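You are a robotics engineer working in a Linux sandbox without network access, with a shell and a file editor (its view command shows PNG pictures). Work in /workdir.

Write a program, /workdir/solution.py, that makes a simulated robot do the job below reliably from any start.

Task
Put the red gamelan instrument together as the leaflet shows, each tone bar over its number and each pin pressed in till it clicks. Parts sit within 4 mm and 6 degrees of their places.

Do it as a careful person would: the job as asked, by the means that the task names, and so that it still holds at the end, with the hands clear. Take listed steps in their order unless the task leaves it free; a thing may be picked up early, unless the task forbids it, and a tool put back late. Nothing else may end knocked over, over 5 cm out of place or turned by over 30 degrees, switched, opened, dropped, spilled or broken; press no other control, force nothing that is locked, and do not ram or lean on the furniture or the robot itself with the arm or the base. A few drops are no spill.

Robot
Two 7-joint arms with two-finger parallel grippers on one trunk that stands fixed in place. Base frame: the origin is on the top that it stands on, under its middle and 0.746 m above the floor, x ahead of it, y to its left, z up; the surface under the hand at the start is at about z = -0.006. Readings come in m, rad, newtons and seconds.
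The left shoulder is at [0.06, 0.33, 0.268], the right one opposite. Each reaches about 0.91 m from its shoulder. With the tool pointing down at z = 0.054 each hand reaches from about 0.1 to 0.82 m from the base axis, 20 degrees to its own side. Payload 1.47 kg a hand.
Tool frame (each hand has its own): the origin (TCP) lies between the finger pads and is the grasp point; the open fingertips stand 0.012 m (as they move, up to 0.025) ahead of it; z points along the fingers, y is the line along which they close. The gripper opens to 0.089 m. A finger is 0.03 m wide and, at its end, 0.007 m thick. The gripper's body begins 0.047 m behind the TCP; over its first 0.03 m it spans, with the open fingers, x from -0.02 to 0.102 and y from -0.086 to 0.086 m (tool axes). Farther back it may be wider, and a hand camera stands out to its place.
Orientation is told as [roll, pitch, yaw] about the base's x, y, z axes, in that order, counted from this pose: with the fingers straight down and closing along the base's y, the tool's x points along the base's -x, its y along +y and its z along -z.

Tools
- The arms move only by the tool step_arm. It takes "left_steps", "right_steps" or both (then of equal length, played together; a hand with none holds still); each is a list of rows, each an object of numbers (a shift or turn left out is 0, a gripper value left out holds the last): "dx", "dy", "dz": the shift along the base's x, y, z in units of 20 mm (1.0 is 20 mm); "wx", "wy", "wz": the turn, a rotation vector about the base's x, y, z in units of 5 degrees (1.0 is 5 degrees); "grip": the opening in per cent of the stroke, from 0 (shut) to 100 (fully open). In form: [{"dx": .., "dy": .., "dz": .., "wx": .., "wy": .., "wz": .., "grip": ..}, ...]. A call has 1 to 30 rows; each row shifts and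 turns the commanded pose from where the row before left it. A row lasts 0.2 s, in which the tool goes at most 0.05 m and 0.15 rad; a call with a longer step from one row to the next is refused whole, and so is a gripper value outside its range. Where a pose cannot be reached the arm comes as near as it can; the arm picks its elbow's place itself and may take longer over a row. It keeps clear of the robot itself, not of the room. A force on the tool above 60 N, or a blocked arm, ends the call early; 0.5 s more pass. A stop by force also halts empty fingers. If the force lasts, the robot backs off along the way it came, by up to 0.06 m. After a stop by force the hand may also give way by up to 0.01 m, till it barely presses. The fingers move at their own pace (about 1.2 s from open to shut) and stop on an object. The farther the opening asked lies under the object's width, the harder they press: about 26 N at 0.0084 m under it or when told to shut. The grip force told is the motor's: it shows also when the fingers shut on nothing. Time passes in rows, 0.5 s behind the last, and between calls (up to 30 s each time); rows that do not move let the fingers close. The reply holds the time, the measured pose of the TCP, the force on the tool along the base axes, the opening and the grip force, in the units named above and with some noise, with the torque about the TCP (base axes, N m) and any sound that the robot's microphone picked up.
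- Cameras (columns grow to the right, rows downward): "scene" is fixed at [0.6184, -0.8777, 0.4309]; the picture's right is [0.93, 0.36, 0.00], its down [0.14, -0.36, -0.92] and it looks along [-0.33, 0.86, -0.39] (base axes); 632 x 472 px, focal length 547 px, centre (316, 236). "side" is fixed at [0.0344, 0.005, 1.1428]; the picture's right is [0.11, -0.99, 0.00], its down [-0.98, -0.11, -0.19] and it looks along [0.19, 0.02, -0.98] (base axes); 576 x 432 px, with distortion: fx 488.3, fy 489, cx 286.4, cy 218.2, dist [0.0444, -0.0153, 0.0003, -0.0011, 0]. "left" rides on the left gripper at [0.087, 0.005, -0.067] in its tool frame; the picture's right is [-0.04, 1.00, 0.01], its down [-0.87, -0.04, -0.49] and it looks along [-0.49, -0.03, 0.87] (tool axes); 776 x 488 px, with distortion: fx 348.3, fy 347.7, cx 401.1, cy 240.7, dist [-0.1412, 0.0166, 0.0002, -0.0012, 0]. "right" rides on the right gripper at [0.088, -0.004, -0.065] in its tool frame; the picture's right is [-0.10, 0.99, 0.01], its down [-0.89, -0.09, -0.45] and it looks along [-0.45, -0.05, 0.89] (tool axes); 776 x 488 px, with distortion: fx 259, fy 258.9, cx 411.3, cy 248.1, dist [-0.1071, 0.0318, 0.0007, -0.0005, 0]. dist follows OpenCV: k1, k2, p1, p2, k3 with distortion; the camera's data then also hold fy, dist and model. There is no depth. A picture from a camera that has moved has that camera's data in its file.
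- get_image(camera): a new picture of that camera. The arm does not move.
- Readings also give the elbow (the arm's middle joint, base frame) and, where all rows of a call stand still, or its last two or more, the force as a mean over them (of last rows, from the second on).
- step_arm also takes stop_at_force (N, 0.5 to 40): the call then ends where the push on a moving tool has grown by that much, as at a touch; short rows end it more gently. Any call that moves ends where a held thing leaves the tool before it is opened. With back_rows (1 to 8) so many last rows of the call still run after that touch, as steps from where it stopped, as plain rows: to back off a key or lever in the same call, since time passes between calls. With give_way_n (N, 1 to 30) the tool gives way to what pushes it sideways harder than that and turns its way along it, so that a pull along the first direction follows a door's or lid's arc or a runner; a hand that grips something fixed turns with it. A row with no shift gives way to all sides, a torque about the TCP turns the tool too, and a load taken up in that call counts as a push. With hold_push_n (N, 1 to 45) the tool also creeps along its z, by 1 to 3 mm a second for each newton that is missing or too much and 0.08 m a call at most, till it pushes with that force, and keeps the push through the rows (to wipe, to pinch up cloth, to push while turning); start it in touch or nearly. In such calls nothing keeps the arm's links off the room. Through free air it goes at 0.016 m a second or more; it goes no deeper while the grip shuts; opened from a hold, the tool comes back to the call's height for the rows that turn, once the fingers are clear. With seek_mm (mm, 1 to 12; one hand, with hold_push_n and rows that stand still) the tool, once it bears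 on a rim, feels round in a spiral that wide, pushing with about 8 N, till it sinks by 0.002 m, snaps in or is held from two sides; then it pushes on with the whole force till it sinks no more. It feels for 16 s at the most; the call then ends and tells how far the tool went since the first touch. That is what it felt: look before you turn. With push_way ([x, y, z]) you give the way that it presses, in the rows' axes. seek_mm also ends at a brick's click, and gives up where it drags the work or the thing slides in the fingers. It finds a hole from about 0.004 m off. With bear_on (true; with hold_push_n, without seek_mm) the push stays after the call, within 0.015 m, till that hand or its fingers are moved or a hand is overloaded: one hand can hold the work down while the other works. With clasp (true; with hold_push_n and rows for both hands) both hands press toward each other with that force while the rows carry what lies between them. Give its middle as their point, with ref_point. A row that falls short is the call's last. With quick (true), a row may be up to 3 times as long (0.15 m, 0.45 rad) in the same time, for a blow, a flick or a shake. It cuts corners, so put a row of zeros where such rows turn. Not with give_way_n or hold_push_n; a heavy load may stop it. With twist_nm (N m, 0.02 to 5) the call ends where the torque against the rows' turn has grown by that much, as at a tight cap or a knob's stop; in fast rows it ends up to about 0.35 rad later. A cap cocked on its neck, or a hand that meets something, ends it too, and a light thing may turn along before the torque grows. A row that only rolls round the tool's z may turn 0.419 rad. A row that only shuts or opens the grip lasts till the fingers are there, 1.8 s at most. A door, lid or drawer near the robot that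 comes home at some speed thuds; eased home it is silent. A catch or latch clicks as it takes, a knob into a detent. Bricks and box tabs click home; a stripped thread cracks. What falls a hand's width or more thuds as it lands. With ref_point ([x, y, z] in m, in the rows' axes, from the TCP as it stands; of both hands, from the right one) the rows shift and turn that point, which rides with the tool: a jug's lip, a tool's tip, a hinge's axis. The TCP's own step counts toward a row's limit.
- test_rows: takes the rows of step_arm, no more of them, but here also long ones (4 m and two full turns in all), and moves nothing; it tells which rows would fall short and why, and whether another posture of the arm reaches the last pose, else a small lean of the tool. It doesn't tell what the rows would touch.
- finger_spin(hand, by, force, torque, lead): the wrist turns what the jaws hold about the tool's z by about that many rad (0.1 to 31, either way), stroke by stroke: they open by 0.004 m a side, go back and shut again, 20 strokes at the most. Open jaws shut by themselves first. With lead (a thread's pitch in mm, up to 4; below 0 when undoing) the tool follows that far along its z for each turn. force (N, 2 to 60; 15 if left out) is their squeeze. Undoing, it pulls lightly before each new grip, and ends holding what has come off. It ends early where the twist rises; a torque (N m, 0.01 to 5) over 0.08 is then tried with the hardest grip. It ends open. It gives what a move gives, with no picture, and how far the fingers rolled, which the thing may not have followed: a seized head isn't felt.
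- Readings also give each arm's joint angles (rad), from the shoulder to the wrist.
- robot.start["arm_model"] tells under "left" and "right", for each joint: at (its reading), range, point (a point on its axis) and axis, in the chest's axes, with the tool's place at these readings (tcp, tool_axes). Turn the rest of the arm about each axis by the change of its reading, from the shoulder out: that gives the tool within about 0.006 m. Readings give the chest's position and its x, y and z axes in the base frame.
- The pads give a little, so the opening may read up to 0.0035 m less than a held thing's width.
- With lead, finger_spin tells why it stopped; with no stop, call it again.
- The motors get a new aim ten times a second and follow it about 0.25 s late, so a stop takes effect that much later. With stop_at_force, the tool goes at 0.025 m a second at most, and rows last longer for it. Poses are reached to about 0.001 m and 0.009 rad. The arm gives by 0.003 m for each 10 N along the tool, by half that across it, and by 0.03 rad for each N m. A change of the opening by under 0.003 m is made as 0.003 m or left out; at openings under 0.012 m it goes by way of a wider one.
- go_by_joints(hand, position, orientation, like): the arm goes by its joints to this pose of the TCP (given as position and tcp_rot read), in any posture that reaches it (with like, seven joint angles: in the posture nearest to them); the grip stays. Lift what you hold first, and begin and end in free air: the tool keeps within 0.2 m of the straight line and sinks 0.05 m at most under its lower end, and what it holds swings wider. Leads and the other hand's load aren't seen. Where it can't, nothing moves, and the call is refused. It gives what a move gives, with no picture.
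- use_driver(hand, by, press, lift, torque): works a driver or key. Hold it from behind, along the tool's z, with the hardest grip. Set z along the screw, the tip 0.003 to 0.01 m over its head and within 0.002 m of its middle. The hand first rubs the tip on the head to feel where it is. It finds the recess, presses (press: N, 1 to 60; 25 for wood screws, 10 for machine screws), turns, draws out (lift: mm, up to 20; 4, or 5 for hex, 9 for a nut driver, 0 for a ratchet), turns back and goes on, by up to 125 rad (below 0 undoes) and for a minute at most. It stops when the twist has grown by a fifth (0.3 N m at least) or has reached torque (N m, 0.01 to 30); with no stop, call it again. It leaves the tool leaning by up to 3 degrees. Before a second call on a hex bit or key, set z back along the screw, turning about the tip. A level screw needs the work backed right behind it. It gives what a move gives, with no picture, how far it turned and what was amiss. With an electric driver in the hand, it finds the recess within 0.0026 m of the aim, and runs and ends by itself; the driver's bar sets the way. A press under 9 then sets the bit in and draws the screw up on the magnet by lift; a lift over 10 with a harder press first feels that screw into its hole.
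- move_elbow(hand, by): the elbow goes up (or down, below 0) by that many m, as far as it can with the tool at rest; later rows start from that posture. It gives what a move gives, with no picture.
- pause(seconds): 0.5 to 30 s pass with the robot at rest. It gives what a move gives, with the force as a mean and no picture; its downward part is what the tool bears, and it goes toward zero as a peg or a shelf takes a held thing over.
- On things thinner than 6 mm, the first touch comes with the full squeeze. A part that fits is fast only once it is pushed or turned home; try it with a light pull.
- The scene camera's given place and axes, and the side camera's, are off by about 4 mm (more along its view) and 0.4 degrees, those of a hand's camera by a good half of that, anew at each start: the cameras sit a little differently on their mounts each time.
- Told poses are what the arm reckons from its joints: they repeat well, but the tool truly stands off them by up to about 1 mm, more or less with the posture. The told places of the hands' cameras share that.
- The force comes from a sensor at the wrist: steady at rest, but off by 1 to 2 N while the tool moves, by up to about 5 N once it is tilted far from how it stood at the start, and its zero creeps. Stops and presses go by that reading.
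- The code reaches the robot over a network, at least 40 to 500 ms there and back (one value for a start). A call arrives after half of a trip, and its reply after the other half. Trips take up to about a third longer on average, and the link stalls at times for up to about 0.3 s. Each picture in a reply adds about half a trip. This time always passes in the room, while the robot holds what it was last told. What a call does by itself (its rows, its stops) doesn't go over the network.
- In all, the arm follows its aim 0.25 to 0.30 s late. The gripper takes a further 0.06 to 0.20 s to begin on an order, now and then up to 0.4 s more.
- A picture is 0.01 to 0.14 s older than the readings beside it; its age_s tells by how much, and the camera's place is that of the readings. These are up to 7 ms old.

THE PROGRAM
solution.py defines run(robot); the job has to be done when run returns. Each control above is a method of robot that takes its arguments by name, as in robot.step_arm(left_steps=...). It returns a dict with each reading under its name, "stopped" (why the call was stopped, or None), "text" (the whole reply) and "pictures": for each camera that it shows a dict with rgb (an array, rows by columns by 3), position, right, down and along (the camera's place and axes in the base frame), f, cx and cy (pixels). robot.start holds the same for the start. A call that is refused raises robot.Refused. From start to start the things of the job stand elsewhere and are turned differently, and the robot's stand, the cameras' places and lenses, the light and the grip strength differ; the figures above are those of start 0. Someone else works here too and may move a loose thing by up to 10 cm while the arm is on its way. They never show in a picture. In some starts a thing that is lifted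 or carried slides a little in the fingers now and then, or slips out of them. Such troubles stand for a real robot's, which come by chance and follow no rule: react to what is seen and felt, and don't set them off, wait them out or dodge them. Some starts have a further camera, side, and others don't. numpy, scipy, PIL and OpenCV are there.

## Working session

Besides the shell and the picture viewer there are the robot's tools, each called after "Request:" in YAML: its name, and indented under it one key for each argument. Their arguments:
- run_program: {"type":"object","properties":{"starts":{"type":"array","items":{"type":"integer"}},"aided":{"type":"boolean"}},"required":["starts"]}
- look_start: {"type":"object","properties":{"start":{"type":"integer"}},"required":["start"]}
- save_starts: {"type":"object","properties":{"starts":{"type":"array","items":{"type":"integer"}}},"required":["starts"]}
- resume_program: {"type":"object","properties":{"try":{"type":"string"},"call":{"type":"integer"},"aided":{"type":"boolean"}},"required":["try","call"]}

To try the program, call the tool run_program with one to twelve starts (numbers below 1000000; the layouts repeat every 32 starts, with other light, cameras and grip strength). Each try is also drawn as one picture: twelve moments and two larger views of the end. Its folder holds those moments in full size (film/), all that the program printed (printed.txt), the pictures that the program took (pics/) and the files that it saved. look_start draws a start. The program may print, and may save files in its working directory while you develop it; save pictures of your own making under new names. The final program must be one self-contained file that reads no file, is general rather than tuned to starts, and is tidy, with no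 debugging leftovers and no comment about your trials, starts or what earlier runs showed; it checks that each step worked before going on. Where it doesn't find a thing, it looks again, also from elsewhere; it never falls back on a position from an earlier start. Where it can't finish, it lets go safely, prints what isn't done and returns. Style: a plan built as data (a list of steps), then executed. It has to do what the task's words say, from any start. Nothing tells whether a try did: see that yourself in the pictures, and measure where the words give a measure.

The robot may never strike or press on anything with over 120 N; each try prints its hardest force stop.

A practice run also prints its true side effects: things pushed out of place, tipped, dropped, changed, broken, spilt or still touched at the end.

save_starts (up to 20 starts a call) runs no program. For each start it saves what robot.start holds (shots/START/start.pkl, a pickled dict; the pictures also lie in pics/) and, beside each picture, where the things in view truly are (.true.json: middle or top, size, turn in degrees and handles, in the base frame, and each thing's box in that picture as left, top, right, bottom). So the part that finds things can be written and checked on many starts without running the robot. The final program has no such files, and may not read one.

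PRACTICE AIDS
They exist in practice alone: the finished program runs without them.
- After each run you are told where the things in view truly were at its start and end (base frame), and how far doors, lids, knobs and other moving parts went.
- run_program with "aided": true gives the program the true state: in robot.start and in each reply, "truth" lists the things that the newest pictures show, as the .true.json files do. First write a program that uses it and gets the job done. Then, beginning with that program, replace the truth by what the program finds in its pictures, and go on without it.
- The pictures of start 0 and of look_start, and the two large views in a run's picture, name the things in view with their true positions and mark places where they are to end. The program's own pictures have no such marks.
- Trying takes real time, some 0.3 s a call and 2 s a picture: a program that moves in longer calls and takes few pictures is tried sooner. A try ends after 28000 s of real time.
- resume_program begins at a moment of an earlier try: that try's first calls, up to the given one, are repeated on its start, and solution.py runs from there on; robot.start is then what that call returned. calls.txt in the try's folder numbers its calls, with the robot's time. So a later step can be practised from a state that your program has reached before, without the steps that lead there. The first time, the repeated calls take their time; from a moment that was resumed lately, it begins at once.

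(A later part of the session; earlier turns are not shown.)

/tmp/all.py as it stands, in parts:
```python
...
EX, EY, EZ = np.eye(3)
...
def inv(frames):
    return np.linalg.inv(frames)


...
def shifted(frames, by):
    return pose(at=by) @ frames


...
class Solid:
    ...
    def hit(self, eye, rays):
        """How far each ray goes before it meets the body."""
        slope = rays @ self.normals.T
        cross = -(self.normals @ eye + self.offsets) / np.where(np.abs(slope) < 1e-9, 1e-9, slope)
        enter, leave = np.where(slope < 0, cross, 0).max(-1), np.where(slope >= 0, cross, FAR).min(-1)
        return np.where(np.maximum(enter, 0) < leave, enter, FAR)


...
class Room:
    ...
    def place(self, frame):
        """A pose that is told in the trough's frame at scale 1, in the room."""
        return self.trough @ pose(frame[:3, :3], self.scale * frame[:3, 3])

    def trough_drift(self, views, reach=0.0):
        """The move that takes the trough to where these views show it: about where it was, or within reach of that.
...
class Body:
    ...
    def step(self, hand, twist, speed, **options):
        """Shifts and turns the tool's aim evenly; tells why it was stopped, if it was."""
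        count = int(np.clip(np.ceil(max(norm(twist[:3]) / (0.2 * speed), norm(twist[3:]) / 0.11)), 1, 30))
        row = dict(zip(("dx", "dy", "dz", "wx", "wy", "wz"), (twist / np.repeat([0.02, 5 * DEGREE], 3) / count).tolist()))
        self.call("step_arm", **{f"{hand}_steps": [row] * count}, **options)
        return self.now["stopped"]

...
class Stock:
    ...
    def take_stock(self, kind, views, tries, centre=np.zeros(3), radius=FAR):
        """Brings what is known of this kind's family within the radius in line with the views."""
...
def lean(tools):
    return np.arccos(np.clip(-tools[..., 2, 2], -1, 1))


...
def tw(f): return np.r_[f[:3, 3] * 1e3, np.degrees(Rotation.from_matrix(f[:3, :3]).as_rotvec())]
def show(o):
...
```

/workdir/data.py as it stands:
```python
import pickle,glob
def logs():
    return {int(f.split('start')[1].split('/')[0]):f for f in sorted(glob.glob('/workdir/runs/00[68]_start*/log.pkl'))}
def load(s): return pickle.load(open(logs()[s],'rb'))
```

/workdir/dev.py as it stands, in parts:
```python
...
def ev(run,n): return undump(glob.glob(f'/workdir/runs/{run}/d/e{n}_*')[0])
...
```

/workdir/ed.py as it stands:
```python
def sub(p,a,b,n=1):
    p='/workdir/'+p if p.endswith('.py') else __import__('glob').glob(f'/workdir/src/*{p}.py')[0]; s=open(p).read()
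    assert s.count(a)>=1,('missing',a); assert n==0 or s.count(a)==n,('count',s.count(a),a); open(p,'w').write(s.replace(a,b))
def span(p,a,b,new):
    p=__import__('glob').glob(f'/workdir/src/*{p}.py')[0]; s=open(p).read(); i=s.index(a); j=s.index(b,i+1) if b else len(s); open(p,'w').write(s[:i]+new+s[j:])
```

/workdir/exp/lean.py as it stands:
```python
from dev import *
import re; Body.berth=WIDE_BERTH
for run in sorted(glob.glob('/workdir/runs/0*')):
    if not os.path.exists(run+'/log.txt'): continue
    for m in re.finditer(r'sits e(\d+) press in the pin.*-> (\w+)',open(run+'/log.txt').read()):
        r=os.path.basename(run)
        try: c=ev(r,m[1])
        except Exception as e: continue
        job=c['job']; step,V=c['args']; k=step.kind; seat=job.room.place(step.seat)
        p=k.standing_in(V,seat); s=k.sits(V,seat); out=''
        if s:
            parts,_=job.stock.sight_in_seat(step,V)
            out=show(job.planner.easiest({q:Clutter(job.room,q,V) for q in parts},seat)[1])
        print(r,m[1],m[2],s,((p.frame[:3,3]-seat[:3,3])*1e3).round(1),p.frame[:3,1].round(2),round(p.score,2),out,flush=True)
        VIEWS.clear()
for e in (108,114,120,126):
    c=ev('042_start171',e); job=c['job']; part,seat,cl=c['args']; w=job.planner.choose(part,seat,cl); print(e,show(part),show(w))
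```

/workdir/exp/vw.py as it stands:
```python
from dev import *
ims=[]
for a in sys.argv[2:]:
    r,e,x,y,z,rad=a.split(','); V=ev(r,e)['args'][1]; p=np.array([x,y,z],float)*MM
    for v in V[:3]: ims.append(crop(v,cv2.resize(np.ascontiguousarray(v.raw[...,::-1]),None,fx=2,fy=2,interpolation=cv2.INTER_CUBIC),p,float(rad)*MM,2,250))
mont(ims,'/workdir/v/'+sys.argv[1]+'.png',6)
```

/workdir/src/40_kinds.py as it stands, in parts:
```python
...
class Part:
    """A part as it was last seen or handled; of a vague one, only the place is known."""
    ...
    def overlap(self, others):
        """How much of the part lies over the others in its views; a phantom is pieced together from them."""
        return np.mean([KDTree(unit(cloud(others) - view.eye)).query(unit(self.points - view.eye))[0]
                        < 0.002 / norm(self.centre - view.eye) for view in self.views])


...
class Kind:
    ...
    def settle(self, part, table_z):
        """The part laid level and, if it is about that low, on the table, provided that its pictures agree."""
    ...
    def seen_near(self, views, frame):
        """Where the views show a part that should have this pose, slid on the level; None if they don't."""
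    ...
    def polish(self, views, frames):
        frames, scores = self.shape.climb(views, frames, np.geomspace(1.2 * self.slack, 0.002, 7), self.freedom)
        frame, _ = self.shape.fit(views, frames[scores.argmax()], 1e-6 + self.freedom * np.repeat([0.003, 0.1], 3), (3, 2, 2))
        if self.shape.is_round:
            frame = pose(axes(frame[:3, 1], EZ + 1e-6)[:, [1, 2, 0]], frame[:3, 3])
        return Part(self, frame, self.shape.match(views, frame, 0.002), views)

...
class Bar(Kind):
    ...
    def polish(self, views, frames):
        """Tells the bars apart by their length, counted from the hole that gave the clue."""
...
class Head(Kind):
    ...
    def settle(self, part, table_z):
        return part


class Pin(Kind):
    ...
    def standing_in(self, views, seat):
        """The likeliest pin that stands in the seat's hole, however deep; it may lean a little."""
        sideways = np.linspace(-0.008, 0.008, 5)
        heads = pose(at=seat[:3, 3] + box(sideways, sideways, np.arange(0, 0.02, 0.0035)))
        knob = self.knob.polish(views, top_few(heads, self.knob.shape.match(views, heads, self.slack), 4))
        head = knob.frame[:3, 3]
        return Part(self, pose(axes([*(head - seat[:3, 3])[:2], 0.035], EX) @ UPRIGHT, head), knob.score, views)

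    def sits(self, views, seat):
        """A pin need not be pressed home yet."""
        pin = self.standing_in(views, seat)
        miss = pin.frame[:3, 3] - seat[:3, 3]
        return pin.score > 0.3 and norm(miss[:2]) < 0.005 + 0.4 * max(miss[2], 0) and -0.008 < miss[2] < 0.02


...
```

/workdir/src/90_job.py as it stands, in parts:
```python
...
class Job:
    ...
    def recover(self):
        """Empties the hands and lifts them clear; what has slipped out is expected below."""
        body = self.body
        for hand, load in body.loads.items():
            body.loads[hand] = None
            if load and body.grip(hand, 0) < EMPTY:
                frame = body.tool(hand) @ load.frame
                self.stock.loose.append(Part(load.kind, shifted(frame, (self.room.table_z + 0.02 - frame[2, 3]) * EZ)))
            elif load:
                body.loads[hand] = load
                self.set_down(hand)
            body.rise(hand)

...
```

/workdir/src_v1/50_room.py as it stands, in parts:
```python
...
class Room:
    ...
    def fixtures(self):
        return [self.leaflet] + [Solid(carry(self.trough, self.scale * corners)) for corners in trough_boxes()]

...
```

Request:
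run_program:
  starts: [160,170]

```text
start 160: the program ran to its end; ended at 1528 s after 745 calls; force stops 0; side effects: none; picture: runs/043_start160/film.png
truly, at the start (base frame, m): saron trough middle [0.297, 0.015, 0.035], turned -89.0 degrees; tone bar middle [0.277, -0.403, 0.019], turned 180.0 degrees; tone bar middle [0.152, 0.414, 0.017], turned 179.0 degrees; tone bar middle [0.334, -0.412, 0.019], turned 1.0 degrees; tone bar middle [0.304, 0.417, 0.017], turned 0.0 degrees; tone bar middle [0.233, 0.411, 0.017], turned -12.0 degrees; tone bar middle [0.375, 0.445, 0.017], turned -3.0 degrees; tone bar middle [0.21, -0.392, 0.019], turned 176.0 degrees; end scroll middle [0.518, 0.298, 0.015], turned -15.0 degrees; end scroll middle [0.474, -0.193, 0.051], turned 112.0 degrees; wooden mallet middle [0.437, -0.363, 0.024], turned -108.0 degrees; bar pin middle [0.544, 0.375, 0.002], turned -125.0 degrees; bar pin middle [0.168, 0.026, 0.002], turned -90.0 degrees; bar pin middle [0.498, 0.433, 0.002], turned 137.0 degrees; bar pin middle [0.5, -0.058, 0.002], turned -115.0 degrees; bar pin middle [0.41, 0.048, 0.002], turned -169.0 degrees
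truly, at the end (base frame, m): saron trough middle [0.298, 0.015, 0.035], turned -89.0 degrees; tone bar middle [0.277, -0.404, 0.019], turned -176.0 degrees; tone bar middle [0.152, 0.414, 0.016], turned 179.0 degrees; tone bar middle [0.324, 0.076, 0.061], turned -88.0 degrees; tone bar middle [0.324, 0.015, 0.061], turned -91.0 degrees; tone bar middle [0.233, 0.411, 0.016], turned -12.0 degrees; tone bar middle [0.375, 0.445, 0.017], turned -3.0 degrees; tone bar middle [0.21, -0.392, 0.019], turned 176.0 degrees; end scroll middle [0.518, 0.298, 0.015], turned -15.0 degrees; end scroll middle [0.474, -0.193, 0.051], turned 112.0 degrees; wooden mallet middle [0.437, -0.363, 0.024], turned -108.0 degrees; bar pin middle [0.172, 0.047, 0.002], turned -140.0 degrees; bar pin middle [0.168, 0.026, 0.002], turned -123.0 degrees; bar pin middle [0.278, 0.014, 0.057], turned 119.0 degrees; bar pin middle [0.5, -0.058, 0.002], turned -115.0 degrees; bar pin middle [0.41, 0.048, 0.002], turned -169.0 degrees
Trying to flip: no tone bar 3 could be fetched
Trying to lay tone bar 3 over its number: injected
Trying to lay tone bar 4 over its number: injected
Trying to press in the pin of tone bar 3: injected
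Trying to press in the pin of tone bar 4: injected
Trying to press in the pin of tone bar 4: the pin does not go in
Trying to press in the pin of tone bar 4: the tone bar 4 has left its place
Trying to press in the pin of tone bar 4: the pin does not go in
The instrument is complete.
real 2385 cpu 265 sim 1528 calls 745 MB 339

start 170: the program ran to its end; ended at 995 s after 496 calls; force stops 1, the hardest at 60 N; side effects: none; picture: runs/043_start170/film.png
truly, at the start (base frame, m): saron trough middle [0.313, 0.007, 0.039], turned -83.0 degrees; tone bar middle [0.332, 0.391, 0.022], turned -158.0 degrees; tone bar middle [0.19, 0.363, 0.022], turned -176.0 degrees; tone bar middle [0.379, -0.369, 0.021], turned -176.0 degrees; tone bar middle [0.317, -0.375, 0.021], turned -168.0 degrees; tone bar middle [0.268, 0.378, 0.022], turned 16.0 degrees; tone bar middle [0.254, -0.397, 0.021], turned 11.0 degrees; tone bar middle [0.414, 0.421, 0.022], turned 24.0 degrees; end scroll middle [0.558, 0.318, 0.019], turned 174.0 degrees; end scroll middle [0.501, -0.199, 0.054], turned 101.0 degrees; wooden mallet middle [0.462, -0.471, 0.011], turned 3.0 degrees; bar pin middle [0.512, -0.033, 0.021], turned 170.0 degrees; bar pin middle [0.116, 0.003, 0.006], turned -88.0 degrees; bar pin middle [0.539, -0.06, 0.006], turned 80.0 degrees; bar pin middle [0.557, -0.105, 0.006], turned -165.0 degrees; bar pin middle [0.549, 0.063, 0.006], turned 154.0 degrees
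truly, at the end (base frame, m): saron trough middle [0.314, 0.007, 0.039], turned -83.0 degrees; tone bar middle [0.332, 0.391, 0.022], turned -158.0 degrees; tone bar middle [0.19, 0.363, 0.022], turned -176.0 degrees; tone bar middle [0.331, 0.071, 0.064], turned -83.0 degrees; tone bar middle [0.338, 0.01, 0.064], turned -83.0 degrees; tone bar middle [0.268, 0.378, 0.022], turned 16.0 degrees; tone bar middle [0.254, -0.397, 0.021], turned 11.0 degrees; tone bar middle [0.414, 0.421, 0.022], turned 24.0 degrees; end scroll middle [0.558, 0.318, 0.019], turned 174.0 degrees; end scroll middle [0.501, -0.199, 0.054], turned 101.0 degrees; wooden mallet middle [0.462, -0.471, 0.011], turned 3.0 degrees; bar pin middle [0.512, -0.033, 0.021], turned 170.0 degrees; bar pin middle [0.116, 0.003, 0.006], turned -88.0 degrees; bar pin middle [0.294, 0.005, 0.061], turned 59.0 degrees; bar pin middle [0.557, -0.105, 0.006], turned -165.0 degrees; bar pin middle [0.549, 0.063, 0.006], turned 154.0 degrees
Trying to flip: no tone bar 3 could be fetched
Trying to lay tone bar 3 over its number: the fingers did not get hold of the tone bar 3
Trying to lay tone bar 3 over its number: the fingers did not get hold of the tone bar 3
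Trying to lay tone bar 3 over its number: the left hand did not get hold of the tone bar 3
Trying to lay tone bar 3 over its number: injected
Trying to lay tone bar 4 over its number: injected
Trying to press in the pin of tone bar 3: injected
Trying to press in the pin of tone bar 4: injected
The instrument is complete.
real 1538 cpu 211 sim 995 calls 496 MB 330
```

```bash
cd /workdir && grep -n '!! carry_out' runs/043_start160/log.txt | cut -c1-120; n=$(grep '!! carry_out.*injected' runs/043_start160/log.txt | tail -1 | sed 's/^\[\([0-9]*\).*/\1/'); ./lg 043_start160 $((n-30)) $((n+60)) 150
```

```text
204:[211 504s] !! carry_out e29 injected
238:[238 558s] !! carry_out e37 injected
287:[279 647s] !! carry_out e45 injected
370:[353 802s] !! carry_out e56 injected
496:[473 1011s] !! carry_out e65 the pin does not go in
522:[493 1048s] !! carry_out e76 the tone bar 4 has left its place
725:[699 1438s] !! carry_out e90 the pin does not go in
[323 735s] l go p [509.9 456.7 210.8] F [-0.2 0.5 0.3] w 0.0
[325 738s] l st [34.5 -73.1 -29.2] p [544.7 382.9 181.6] F [-0.8 0.2 -0.4] w 0.0
[327 740s] l st [-23.1 -59.8 -9.3] p [521. 324.5 173.1] F [-0.2 0.4 -0.6] w 0.0
[328 740s] take_stock e59 pin 0.07 -> <pin [498.4 431.4 1.8] 0.91> <pin [543.6 374.5 1.8] 0.89> (2.4s)
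[328 740s] choose e60 <pin [498.4 431.4 1.8] 0.91> -> Way(1.2 left use 1 c 0.0 w 5 o 17) (1.1s)
[328 740s] choose e61 <pin [543.6 374.5 1.8] 0.89> -> Way(1.6 left use 1 c 0.1 w 5 o 17) (1.7s)
[328 740s] >> pick_up e62 <pin [498.4 431.4 1.8] 0.91> Way(1.2 left use 1 c 0.0 w 5 o 17)
[329 747s] l st [0. 0. 12.8] p [521. 323.4 185. ] F [0.2 0.5 -0.4] w 0.0
[330 749s] l go p [489.4 439.6 186.1] F [-0.8 0.6 0.2] w 0.0
[331 751s] l st [0 0 0] p [489.6 439.5 186. ] F [-0.7 0.5 0. ] w 16.8
[332 756s] l st [-0.2 0.4 -116.4] sf=6.0 p [489.2 439.4 68.6] F [-0.2 0.4 0.4] w 16.8
[334 760s] l st [0.2 0.5 -49. ] sf=4.0 p [489.3 440.1 18.7] F [-0.7 0.4 0. ] w 16.8
[335 761s] l st [0 0 0] p [489.4 440.1 18.9] F [-0.7 0.5 0.1] w 5.0
[336 763s] l st [0. 0. 30.] sf=40 p [489.4 440.2 49. ] F [-0.8 0.4 -0.3] w 5.0
[337 765s] l st [0. 0. 136.9] p [488.6 439.8 187.1] F [-0.6 0.6 0.1] w 5.0
[337 765s] >> hand_over e63 left
[338 767s] r st [0. 0. 8.5] p [329.5 13. 188.4] F [-0.2 0.8 -0.4] w 14.9
[339 770s] r go p [412.1 -298.9 376.5] F [0. 0.5 -0.2] w 14.9
[340 772s] r go p [217. -485.7 559.2] F [0.5 0.6 0.1] w 14.9
[341 775s] l go p [384.1 130.3 199. ] F [-0.3 0.2 0. ] w 5.0
[342 777s] r st [0 0 0] p [215.8 -485.5 560. ] F [0.5 0.7 0.1] w 28.1
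[343 780s] r go p [498. -251.6 399.9] F [0.3 0.4 -0.3] w 28.1
[344 783s] r go p [367.7 62.3 270.7] F [-0.1 0.3 -0.6] w 28.1
[345 784s] r st [3.2 10.9 -16.2] p [370.1 73. 254.3] F [-0.4 0.6 -0.4] w 28.1
[346 786s] r st [6.3 16.5 -24.3] sf=4.0 p [376.6 89.9 230. ] F [-0.1 0.2 -0.3] w 28.1
[347 788s] r st [0 0 0] p [376.7 89.5 229.7] F [-0.4 -0.7 -0.6] w 15.8
[348 789s] l st [0 0 0] p [384.1 130.9 199.3] F [0. 0.3 -0.2] w 14.9
[349 792s] l st [-3.6 41.8 27.2] sf=20 p [380. 173.1 226.1] F [-0.4 0.1 -0.4] w 14.9
[349 792s] >> insert e64 right press in the pin of tone bar 4
[350 795s] l go p [215.5 486.1 560.4] F [-0.3 0.4 -0.1] w 14.9
[351 797s] r go p [278.2 13.4 216. ] F [0.2 0.9 0.6] w 15.8
[352 801s] r st [0. 0.7 -69.1] sf=6.0 p [278.2 15.6 147.5] F [0.3 0.8 0.6] w 15.8
[353 802s] r st [0 0 0] p [278.2 15.5 147.6] F [0.2 1. 0.5] w 25.7
[353 802s] !! insert e64 injected
[353 802s] !! carry_out e56 injected
[354 804s] r st [0 0 0] p [278.2 15.5 147.6] F [0.2 1. 0.6] w 0.0
[355 805s] r st [0. 0. 38.3] p [278.1 15.6 186.5] F [0.3 0.8 0. ] w 0.0
[355 805s] >> carry_out e65 press in the pin of tone bar 4
[356 808s] r go p [323.7 59.6 257.4] F [0.2 1.1 0.4] w 0.0
[358 810s] r st [-15.6 -69.4 -12.6] p [307.8 -10.5 243.8] F [-0.2 0.7 0. ] w 0.0
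[360 812s] r st [20.6 -75.3 -12.6] p [329.1 -85.1 230.8] F [-0.6 1.2 -0.9] w 0.0
[361 812s] trough_drift 0 -> [0.1 0.5 0. 0. 0. -0. ] (0.0s)
[361 812s] follow_trough -> [0. 0. 0. 0. 0. 0.] (0.0s)
[361 812s] trough_drift -> [0.1 0.5 0. 0. 0. -0. ] (0.0s)
[361 812s] sits e66 press in the pin of tone bar 4 -> False (0.1s)
[362 816s] r go p [367.6 58.1 259.1] F [0.3 0.6 0.5] w 0.0
[364 818s] r st [15.5 -76. -22.3] p [383.3 -17.4 237. ] F [-0.2 1. 0.4] w 0.0
[366 820s] r st [-2.2 -64.3 -5.1] p [380.5 -82.3 231.2] F [-0.2 0.8 -0.6] w 0.0
[367 820s] trough_drift 0 -> [0. 0.5 -0. 0. 0. -0. ] (0.0s)
[367 820s] follow_trough -> [0. 0. 0. 0. 0. 0.] (0.0s)
[367 820s] trough_drift -> [0. 0.5 -0. 0. 0. -0. ] (0.0s)
[367 820s] seen_near -> [1. -0. -0.2 0. 0. 0.8] (0.2s)
[367 820s] sits e67 lay tone bar 4 over its number -> True (0.3s)
[368 824s] r go p [331.6 80.3 181.2] F [0. 1.1 0.3] w 0.0
[370 826s] r st [-13.1 -62.8 0.5] p [318.4 16.5 181.8] F [0.2 1. 0.3] w 0.0
[372 829s] r st [18. -67. -1.5] p [336.7 -49.3 180.1] F [-0.5 1. -0.5] w 0.0
[373 829s] take_stock e68 pin 0.07 -> (2.1s)
[373 829s] take_stock e69 pin 0.2 -> <pin [167.8 25.4 1.8] 0.82> (4.4s)
[374 839s] l go p [542.5 387.3 245.3] F [-0.7 0.2 -0.4] w 14.9
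[376 842s] l st [21.9 -61.2 -16.6] p [565.7 325.3 228. ] F [0. 0.7 -0.6] w 14.9
[378 845s] l st [-30.1 -72.9 -13.3] p [535. 252.8 215. ] F [-0.4 0.3 -1.1] w 14.9
[379 845s] take_stock e70 pin 0.07 -> <pin [543.1 374.3 1.8] 0.92> (2.6s)
[379 845s] choose e71 <pin [543.1 374.3 1.8] 0.92> -> Way(1.4 left use 1 c 0.1 w 5 o 17) (1.4s)
[379 845s] >> pick_up e72 <pin [543.1 374.3 1.8] 0.92> Way(1.4 left use 1 c 0.1 w 5 o 17)
[380 852s] l go p [529. 384.4 186.5] F [-0.3 0.7 -0.5] w 14.9
[381 853s] l st [0 0 0] p [528.7 385.1 186.2] F [-0.1 0.5 -0.5] w 18.2
[382 859s] l st [0.1 -0.6 -116.6] sf=6.0 p [528.5 384.7 68.2] F [-0.4 0.3 -0.4] w 18.2
[384 862s] l st [0.3 -0.2 -48.6] sf=4.0 p [529.2 384.8 19.5] F [-0.3 0.3 0. ] w 18.2
[385 864s] l st [0 0 0] p [529.3 384.5 19.7] F [0. 0.4 0.1] w 5.0
[386 866s] l st [0. 0. 30.] sf=40 p [528.3 384.3 49.4] F [-0.3 0.5 -0.7] w 5.0
[387 868s] l st [0. 0. 136.5] p [528.1 384.9 185.8] F [-0.2 0.4 -0.5] w 5.0
[387 868s] >> hand_over e73 left
[388 870s] r st [0. 0. 9.4] p [336.2 -50. 189.8] F [-0.1 0.9 -0.6] w 0.0
[389 873s] r go p [214.7 -485.6 560.2] F [0.1 0.6 0. ] w 0.0
[390 875s] l go p [384.4 -61.4 181. ] F [-0.4 0.4 -0.2] w 5.0
[391 877s] r st [0 0 0] p [215.5 -485.7 559.8] F [0.4 0.7 0.1] w 28.1
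[392 879s] r go p [366.4 -161.6 207.1] F [-0.8 0.6 -1.4] w 28.1
[393 881s] r st [5.1 17.9 -7.3] p [372.1 -143.8 200.5] F [-0.3 0.4 -1.4] w 28.1
[394 883s] r st [5. 26.9 -13.2] sf=4.0 p [377.2 -116.5 187.3] F [-0.3 0.3 -1.6] w 28.1
[395 885s] r st [0 0 0] p [376.9 -116.7 187.2] F [-0.3 0.6 -1.6] w 15.5
[396 886s] l st [0 0 0] p [384.9 -61.1 180.9] F [-0.3 0.4 -0.1] w 14.9
[397 889s] l st [-6.4 22. 44.5] sf=20 p [378.5 -38.7 224.3] F [-0.6 0.2 -0.7] w 14.9
[397 889s] >> insert e74 right press in the pin of tone bar 4
[398 890s] r st [0. 0. 35.2] p [376.6 -117.5 222.3] F [-0.6 0.6 -1.7] w 15.5
[399 893s] l go p [434.4 233. 423.6] F [-0.6 0.2 0. ] w 14.9
[400 895s] l go p [215.7 485.1 560.1] F [-0.8 0.1 -0.3] w 14.9
[401 898s] r go p [347.4 -18.4 298.2] F [-0.1 0.6 -1.1] w 15.5
[402 901s] r go p [278.4 14.1 217. ] F [0.6 0.6 0.2] w 15.5
[403 904s] r st [-0.2 0. -70.1] sf=6.0 p [278.3 14.6 146.4] F [0.7 0.6 0.4] w 15.5
[404 904s] seen_near -> [0.9 -0.4 -0. 0. 0. 0.8] (0.1s)
[405 907s] r st [-0.5 -2. -12.5] sf=4.0 p [277.8 12.5 133.8] F [0.6 0.8 0.2] w 15.5
[406 909s] r st [0. 0.1 -12.9] sf=4.0 p [277.6 12.6 126.3] F [0.3 0.1 0.8] w 15.5 TOUCH
[407 911s] r st [0. 0. -36.3] sf=8 p [278. 12.9 126. ] F [0.5 0.6 0.2] w 15.5 TOUCH
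[408 912s] r st [0. 0. 14.9] p [277.6 12.2 141.3] F [-0.1 0.9 0.2] w 15.5
[409 913s] r st [0.6 1.9 5.6] sf=6.0 p [278.5 14.9 147. ] F [0.4 0.5 0.1] w 15.5
[410 913s] seen_near -> [0.1 0. 0. -0. 0. -0.1] (0.1s)
[411 916s] r st [-0.3 -0.8 -13.1] sf=4.0 p [278.5 13.8 132.7] F [0.4 0.3 0.2] w 15.5
[412 918s] r st [-0.3 0.3 -11.8] sf=4.0 p [277.7 13.6 125.6] F [0.4 0.7 0.3] w 15.5 TOUCH
[413 920s] r st [0. 0. -35.6] sf=8 p [278.7 14.2 124.6] F [1. 1. 0.7] w 15.5 TOUCH
```

```bash
cd /workdir && ./py exp/vw.py a43 043_start160,66,285,14,65,50 043_start160,77,285,14,65,50 && ./lg 043_start160 473 745 150 | grep -v ' [lr] [sg][to] \|trough_drift\|seen_near\|follow_tr' | head -70
```

```text
[473 1011s] !! insert e74 the pin does not go in
[473 1011s] !! carry_out e65 the pin does not go in
[474 1012s] >> set_down e75 right
[481 1032s] >> carry_out e76 press in the pin of tone bar 4
[487 1039s] sits e77 press in the pin of tone bar 4 -> False (0.1s)
[493 1048s] sits e78 lay tone bar 4 over its number -> False (0.2s)
[493 1048s] !! carry_out e76 the tone bar 4 has left its place
[493 1048s] >> carry_out e79 lay tone bar 4 over its number
[499 1056s] sits e80 lay tone bar 4 over its number -> False (0.2s)
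[505 1066s] take_stock e81 tone bar 4 0.07 -> (1.8s)
[505 1066s] take_stock e82 tone bar 4 0.2 -> (3.0s)
[540 1128s] take_stock e83 tone bar 4 -> <tone bar 2 [152.5 412.9 16.8] 0.92> <tone bar 7 [210.3 -392.9 18.7] 0.91> <tone bar 1 [277.3 -404.8 18.8] 0.
[546 1150s] take_stock e84 tone bar 4 0.07 -> <tone bar 4 [324.3 17. 60.7] 0.86> (1.8s)
[546 1150s] choose e85 <tone bar 4 [324.3 17. 60.7] 0.86> -> Way(2.4 right use 0 c 1.0 w 40 o 52) (1.2s)
[546 1150s] >> pick_up e86 <tone bar 4 [324.3 17. 60.7] 0.86> Way(2.4 right use 0 c 1.0 w 40 o 52)
[554 1170s] >> insert e87 right lay tone bar 4 over its number
[557 1175s] measure_load e88 right -> [0.2 -0.2 -0.4 0. -0.5 -0. ] (0.1s)
[564 1187s] sits e89 lay tone bar 4 over its number -> True (0.1s)
[564 1187s] >> carry_out e90 press in the pin of tone bar 4
[570 1195s] sits e91 press in the pin of tone bar 4 -> False (0.1s)
[576 1203s] sits e92 lay tone bar 4 over its number -> True (0.2s)
[582 1211s] take_stock e93 pin 0.07 -> <pin [194.5 -71. 11. ] 0.73> (1.7s)
[582 1211s] choose e94 <pin [194.5 -71. 11. ] 0.73> -> Way(6.6 right use 2 c 0.8 w 16 o 28) (2.3s)
[582 1211s] >> pick_up e95 <pin [194.5 -71. 11. ] 0.73> Way(6.6 right use 2 c 0.8 w 16 o 28)
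[590 1233s] >> set_down e96 right
[603 1264s] take_stock e97 pin 0.07 -> <pin [91.4 -79. 1.8] 0.89> <pin [58.5 -24.9 80.6] 0.37> (2.0s)
[603 1264s] choose e98 <pin [91.4 -79. 1.8] 0.89> -> Way(2.2 left use 1 c 0.5 w 5 o 17) (1.2s)
[603 1264s] >> pick_up e99 <pin [91.4 -79. 1.8] 0.89> Way(2.2 left use 1 c 0.5 w 5 o 17)
[612 1291s] >> hand_over e100 left
[622 1315s] >> insert e101 right press in the pin of tone bar 4
[699 1438s] !! insert e101 the pin does not go in
[699 1438s] !! carry_out e90 the pin does not go in
[700 1439s] >> set_down e102 right
[708 1462s] >> carry_out e103 press in the pin of tone bar 4
[715 1470s] sits e104 press in the pin of tone bar 4 -> True (0.1s)
[715 1470s] choose e105 <pin [279.9 16.1 65.5] 0.88> -> Way(2.2 right use 0 c 0.0 w 16 o 28) (2.1s)
[715 1470s] >> pick_up e106 <pin [279.9 16.1 65.5] 0.88> Way(2.2 right use 0 c 0.0 w 16 o 28)
[723 1488s] >> insert e107 right press in the pin of tone bar 4
[732 1507s] >> press right press in the pin of tone bar 4
```

View /workdir/v/a43.png

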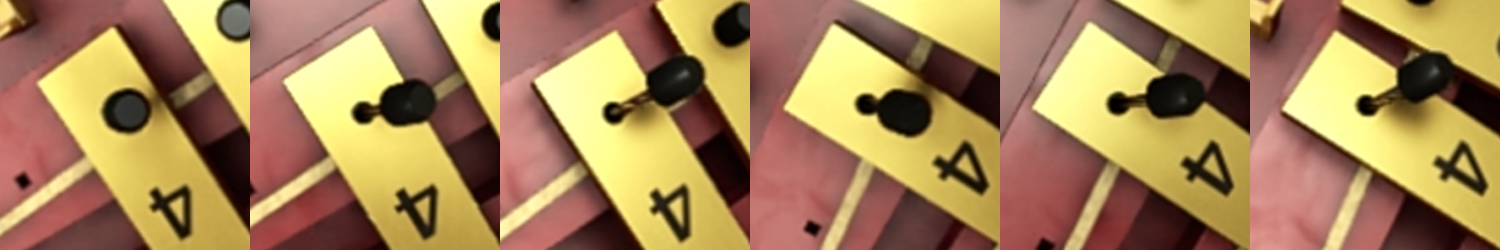

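```bash
cd /workdir && cat > /tmp/e.py <<'E'
from ed import *
sub('kinds','np.arange(0, 0.02, 0.0035)','np.arange(0, 0.026, 0.0035)')
sub('kinds','-0.008 < miss[2] < 0.02\n','-0.008 < miss[2] < 0.029\n')
E
PYTHONPATH=. python3 /tmp/e.py; ./py exp/lean.py | grep -v ^027 | cut -c1-110; cat > exp/m2.py <<'E'
from dev import *
c=ev('043_start160',78); job=c['job']; step,V=c['args']; seat=job.room.trough_drift(V)@job.room.place(step.seat); s=step.kind.seen_near(V,seat); print(None if s is None else tw(inv(seat)@s))
c=ev('043_start160',81); job=c['job']; k,V,tr,ce,ra=c['args']; print([show(p) for p in job.stock.loose if isinstance(p.kind,Bar)],ce)
for p in job.stock.loose:
    if p.kind is k:
        q=k.polish(V,p.frame[None]); print(show(q),tw(inv(p.frame)@q.frame)); q=q.kind.settle(q,job.room.table_z); print(show(q),q.overlap(job.room.seated))
print(show(job.stock.take_stock(k,V,tr,ce,ra)))
E
./py exp/m2.py; ./py exp/vw.py a43 043_start160,81,324,14,61,110 043_start160,84,324,14,61,110
```

```text
042_start160 43 True True [-0.1 -0.4 13.5] [-0.   -0.01  1.  ] 0.88 Way(1.3 right use 0 c 0.0 w 16 o 28)
042_start160 54 False True [ 0.2 -0.7 14.6] [ 0.   -0.02  1.  ] 0.88 Way(1.3 right use 0 c 0.0 w 16 o 28)
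042_start160 65 True True [0.5 1.5 1.3] [0.01 0.04 1.  ] 0.9 Way(2.3 right use 0 c 0.0 w 16 o 28)
042_start165 47 False False [-1.8 -8.1 31.2] [-0.05 -0.22  0.97] 0.05 
042_start165 53 False False [-4.1 -7.4 30.1] [-0.11 -0.2   0.97] 0.06 
042_start165 68 False False [ -4.8 -13.7  13.2] [-0.13 -0.36  0.92] 0.14 
042_start170 34 False True [ 0.2  5.5 14.1] [0.01 0.16 0.99] 0.71 Way(2.5 left use 0 c 0.0 w 16 o 28)
042_start170 46 True True [-3.5  2.   6.5] [-0.1   0.06  0.99] 0.69 Way(1.8 right use 0 c 0.0 w 16 o 28)
042_start170 60 False True [ 0.4 -0.5 14.7] [ 0.01 -0.01  1.  ] 0.59 Way(1.2 right use 0 c 0.0 w 16 o 28)
042_start170 72 True True [ 0.7 -1.7  1.3] [ 0.02 -0.05  1.  ] 0.65 Way(2.5 right use 0 c 0.0 w 16 o 28)
042_start171 48 False False [ 4.  -1.1  3. ] [ 0.11 -0.03  0.99] 0.03 
042_start171 62 False False [ 4.6  7.2 28.6] [0.13 0.2  0.97] 0.03 
043_start160 52 True True [ 0.5 -0.8 14.3] [ 0.01 -0.02  1.  ] 0.88 Way(1.4 left use 0 c 0.0 w 16 o 28)
043_start160 66 False False [ 1.6 13.4 20.5] [0.04 0.36 0.93] 0.71 
043_start160 77 False False [11.8 16.5 16.1] [0.29 0.41 0.87] 0.74 
043_start160 91 False False [11.4 12.3 17.1] [0.29 0.32 0.9 ] 0.76 
043_start160 104 True True [3.7 3.9 6.8] [0.1  0.11 0.99] 0.88 Way(2.2 right use 0 c 0.0 w 16 o 28)
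043_start170 73 True True [ 0.6 -0.4 12.9] [ 0.02 -0.01  1.  ] 0.58 Way(1.2 left use 0 c 0.0 w 16 o 28)
043_start170 87 True True [-0.2 -0.4 12.8] [-0.01 -0.01  1.  ] 0.57 Way(1.2 left use 0 c 0.0 w 16 o 28)
108 <mallet [ 79.029 259.749  10.546] 0.61> Way(17.1 left use 2 c 1.5 w 12 o 24)
114 <mallet [ 72.114 259.346  10.546] 0.57> Way(12.2 left use 2 c 3.2 w 12 o 24)
120 <mallet [ 71.684 259.468   5.859] 0.68> Way(31.3 left use 2 c 1.4 w 12 o 24)
126 <mallet [ 71.811 259.367   6.12 ] 0.71> Way(31.6 left use 2 c 1.4 w 12 o 24)
[-1.961 -0.223 -0.081  0.007 -0.    -4.462]
['<tone bar 2 [152.175 412.804  16.44 ] 0.89>', '<tone bar 7 [ 210.232 -393.063   19.051] 0.88>', '<tone bar 5 [232.79  410.665  16.45 ] 0.87>', '<tone bar 1 [ 277.396 -403.766   18.344] 0.92>', '<tone bar 3 [321.752  76.98   13.805] 1.00>', '<tone bar 6 [374.892 444.487  15.837] 0.92>', '<tone bar 5 [262.067 390.848  16.854] 0.48>', '<tone bar 4 [324.433  14.756  13.805] 1.00>', '<tone bar 4 [324.103  14.98   61.118] 1.00>'] [0.324 0.015 0.014]
<tone bar 1 [331.081  20.136  12.752] 0.00> [-5.251  6.751 -1.049  8.238 -3.36  -6.568]
<tone bar 1 [332.129  20.036  12.991] 0.00> 0.010555555555555556
<tone bar 4 [324.28   16.866  60.383] 0.87> [-1.882  0.213 -0.736  0.193 -0.053 -4.638]
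<tone bar 4 [324.322  16.865  60.338] 0.87> 0.0
```

View /workdir/v/a43.png

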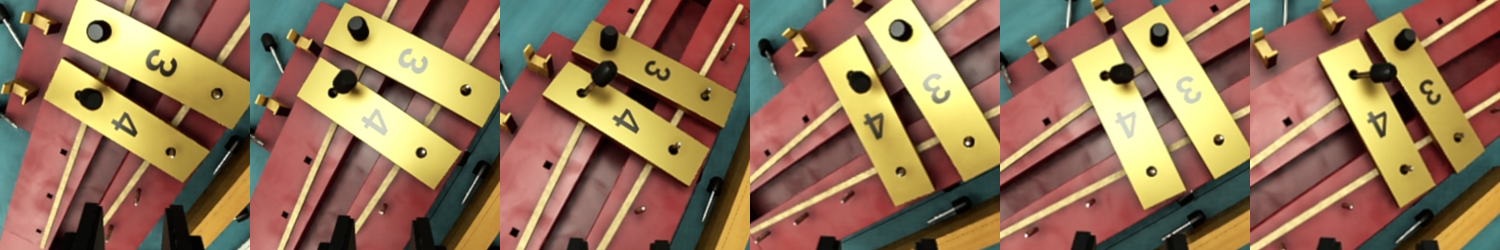

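```bash
cd /workdir && cat > /tmp/e.py <<'E'
from ed import *
sub('kinds','sideways = np.linspace(-0.008, 0.008, 5)','sideways = np.linspace(-0.016, 0.016, 9)')
sub('kinds','0.005 + 0.4 * max(miss[2], 0)','0.005 + max(miss[2], 0)')
sub('kinds','however deep; it may lean a little.','however deep; it may lean.')
sub('job','''                self.stock.loose.append(Part(load.kind, shifted(frame, (self.room.table_z + 0.02 - frame[2, 3]) * EZ)))''',
'''                fall = min(frame[2, 3] - self.room.table_z, *(solid.hit(frame[:3, 3], -EZ) for solid in self.room.fixtures[1:]))
                self.stock.loose.append(Part(load.kind, shifted(frame, (0.02 - fall) * EZ)))''')
E
PYTHONPATH=. python3 /tmp/e.py; sed -n 1,60p src/50_room.py; ./py exp/lean.py | grep -v '^027\|mallet' | cut -c1-100; ./lg 043_start160 211 262 150 | grep -v ' [lr] [sg][to] \|trough_drift\|seen_near\|follow_tr'
```

```text
# --------------------------------------------------------------------------
# The room
# --------------------------------------------------------------------------

WIDE = (30, 20, 14, 10, 6, 3)


def level_poses(xs, ys, z, degrees):
    x, y, yaw = combos(xs, ys, degrees)
    return pose(turn(EZ, yaw * DEGREE), np.c_[x, y, np.full_like(x, z)])


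def locate(shape, views, frames, width):
    """The best of these poses of a large thing, slid on the level to where it matches."""
    frames = top_few(frames, shape.match(views[:3], frames, width), 5)
    frames, scores = shape.climb(views, frames, np.geomspace(width, 0.006, 12), LEVEL)
    if scores.max() < 0.25:
        raise Setback("the table, the trough or the leaflet is not in sight")
    return frames[scores.argmax()]


def trace(shape, views, frame, spread, reaches):
    """The frame, shifted, turned on the level and scaled to fit the edges; and their share."""
    def moved(params):
        return pose(turn(EZ, params[3]) @ frame[:3, :3] * (1 + params[4]), frame[:3, 3] + params[:3])

    params, share = fit_edges(views, lambda params, _: carry(moved(params), shape.segments), shape.paint.tint, spread, reaches)
    return moved(params), share


class Room:
    """The furniture, and the trough with what is fitted to it. Till they are measured, narrow bounds hold."""

    def __init__(self):
        self.trough, self.table, self.page, self.scale, self.table_z = None, None, None, 1.0, 0.0
        self.space = Solid(box((-0.7, 0.64), (-0.8, 0.52), (-1, 2)))
        self.leaflet = Solid(np.concatenate([box((0.46, 1), (-1, 1), [0]), box((0.62, 1), (-1, 1), [0.29])]))
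        self.camera_fixes, self.fitted = {}, {}

    @property
    def ceiling(self):
        """Nothing on the table but the leaflet reaches this high."""
        return self.table_z + 0.135 * self.scale

    @property
    def seated(self):
        return [Part(step.kind, self.place(step.seat)) for step in self.fitted.values()]

    @property
    def fixtures(self):
        return [self.leaflet] + [Solid(carry(self.trough, self.scale * corners)) for corners in trough_boxes()]

    @property
    def screens(self):
        """The solids that hide things from the cameras, once these are calibrated."""
        tops = [Solid(np.concatenate([part.corners, part.corners + 0.003 * EZ])) for part in self.seated]
        return self.fixtures[:2] + tops if self.camera_fixes else []

    def gap(self, balls):
        return (np.minimum(-self.space.distance(balls[..., :3]), self.leaflet.distance(balls[..., :3])) - balls[..., 3]).min(-1)
042_start160 43 True True [-0.1 -0.4 13.5] [-0.   -0.01  1.  ] 0.88 Way(1.3 right use 0 c 0.0 w 16 o
042_start160 54 False True [ 0.2 -0.7 14.6] [ 0.   -0.02  1.  ] 0.88 Way(1.3 right use 0 c 0.0 w 16 
042_start160 65 True True [0.5 1.5 1.3] [0.01 0.04 1.  ] 0.9 Way(2.3 right use 0 c 0.0 w 16 o 28)
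042_start165 47 False False [ -0.5 -16.8  13.5] [-0.01 -0.43  0.9 ] 0.07 
042_start165 53 False False [-0.  17.8 15. ] [-0.    0.45  0.89] 0.03 
042_start165 68 False False [ -5.9 -28.6  -5.7] [-0.13 -0.63  0.77] 0.63 
042_start170 34 False True [ 0.2  5.5 14.1] [0.01 0.16 0.99] 0.71 Way(2.5 left use 0 c 0.0 w 16 o 28
042_start170 46 True True [-3.5  2.   6.5] [-0.1   0.06  0.99] 0.69 Way(1.8 right use 0 c 0.0 w 16 o
042_start170 60 False True [ 0.4 -0.5 14.7] [ 0.01 -0.01  1.  ] 0.59 Way(1.2 right use 0 c 0.0 w 16 
042_start170 72 True True [ 0.7 -1.7  1.3] [ 0.02 -0.05  1.  ] 0.65 Way(2.5 right use 0 c 0.0 w 16 o
042_start171 48 False False [ 4.  -1.1  3. ] [ 0.11 -0.03  0.99] 0.03 
042_start171 62 False False [ 4.6  7.2 28.6] [0.13 0.2  0.97] 0.03 
043_start160 52 True True [ 0.5 -0.8 14.3] [ 0.01 -0.02  1.  ] 0.88 Way(1.4 left use 0 c 0.0 w 16 o 
043_start160 66 False True [ 1.4 16.2 17.6] [0.04 0.42 0.91] 0.75 Way(3.4 right use 0 c 0.0 w 16 o 2
043_start160 77 False False [11.9 16.7 15.5] [0.29 0.41 0.86] 0.74 
043_start160 91 False True [11.4 12.2 17.3] [0.29 0.31 0.9 ] 0.75 Way(2.7 left use 0 c 0.0 w 16 o 28
043_start160 104 True True [3.7 3.9 6.8] [0.1  0.11 0.99] 0.88 Way(2.2 right use 0 c 0.0 w 16 o 28)
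043_start170 73 True True [ 0.6 -0.4 12.9] [ 0.02 -0.01  1.  ] 0.58 Way(1.2 left use 0 c 0.0 w 16 o 
043_start170 87 True True [-0.2 -0.4 12.8] [-0.01 -0.01  1.  ] 0.57 Way(1.2 left use 0 c 0.0 w 16 o 
[211 504s] !! insert e33 injected
[211 504s] !! carry_out e29 injected
[213 508s] >> carry_out e34 lay tone bar 3 over its number
[219 515s] sits e35 lay tone bar 3 over its number -> True (0.2s)
[219 515s] take_stock e36 tone bar 3 0.03 -> (1.3s)
[219 515s] >> carry_out e37 lay tone bar 4 over its number
[225 525s] take_stock e38 tone bar 4 0.07 -> <tone bar 4 [304. 416.1 15.9] 0.94> <tone bar 6 [374.9 444.5 15.8] 0.92> <tone bar 5 [262.1 390.8 16.9] 0
[225 525s] choose e39 <tone bar 4 [304. 416.1 15.9] 0.94> -> Way(0.6 left use 0 c 0.0 w 40 o 52) (0.4s)
[225 525s] >> pick_up e40 <tone bar 4 [304. 416.1 15.9] 0.94> Way(0.6 left use 0 c 0.0 w 40 o 52)
[234 548s] >> insert e41 left lay tone bar 4 over its number
[238 558s] !! insert e41 injected
[238 558s] !! carry_out e37 injected
[240 562s] >> carry_out e42 lay tone bar 4 over its number
[247 571s] sits e43 lay tone bar 4 over its number -> True (0.3s)
[247 571s] take_stock e44 tone bar 4 0.03 -> (1.6s)
[247 571s] >> carry_out e45 press in the pin of tone bar 3
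[255 588s] take_stock e46 pin 0.07 -> <pin [540. -330.3 1.8] 0.88> (2.2s)
[255 588s] choose e47 <pin [540. -330.3 1.8] 0.88> -> Way(1.3 right use 1 c 0.0 w 5 o 17) (1.0s)
[255 588s] >> pick_up e48 <pin [540. -330.3 1.8] 0.88> Way(1.3 right use 1 c 0.0 w 5 o 17)
```

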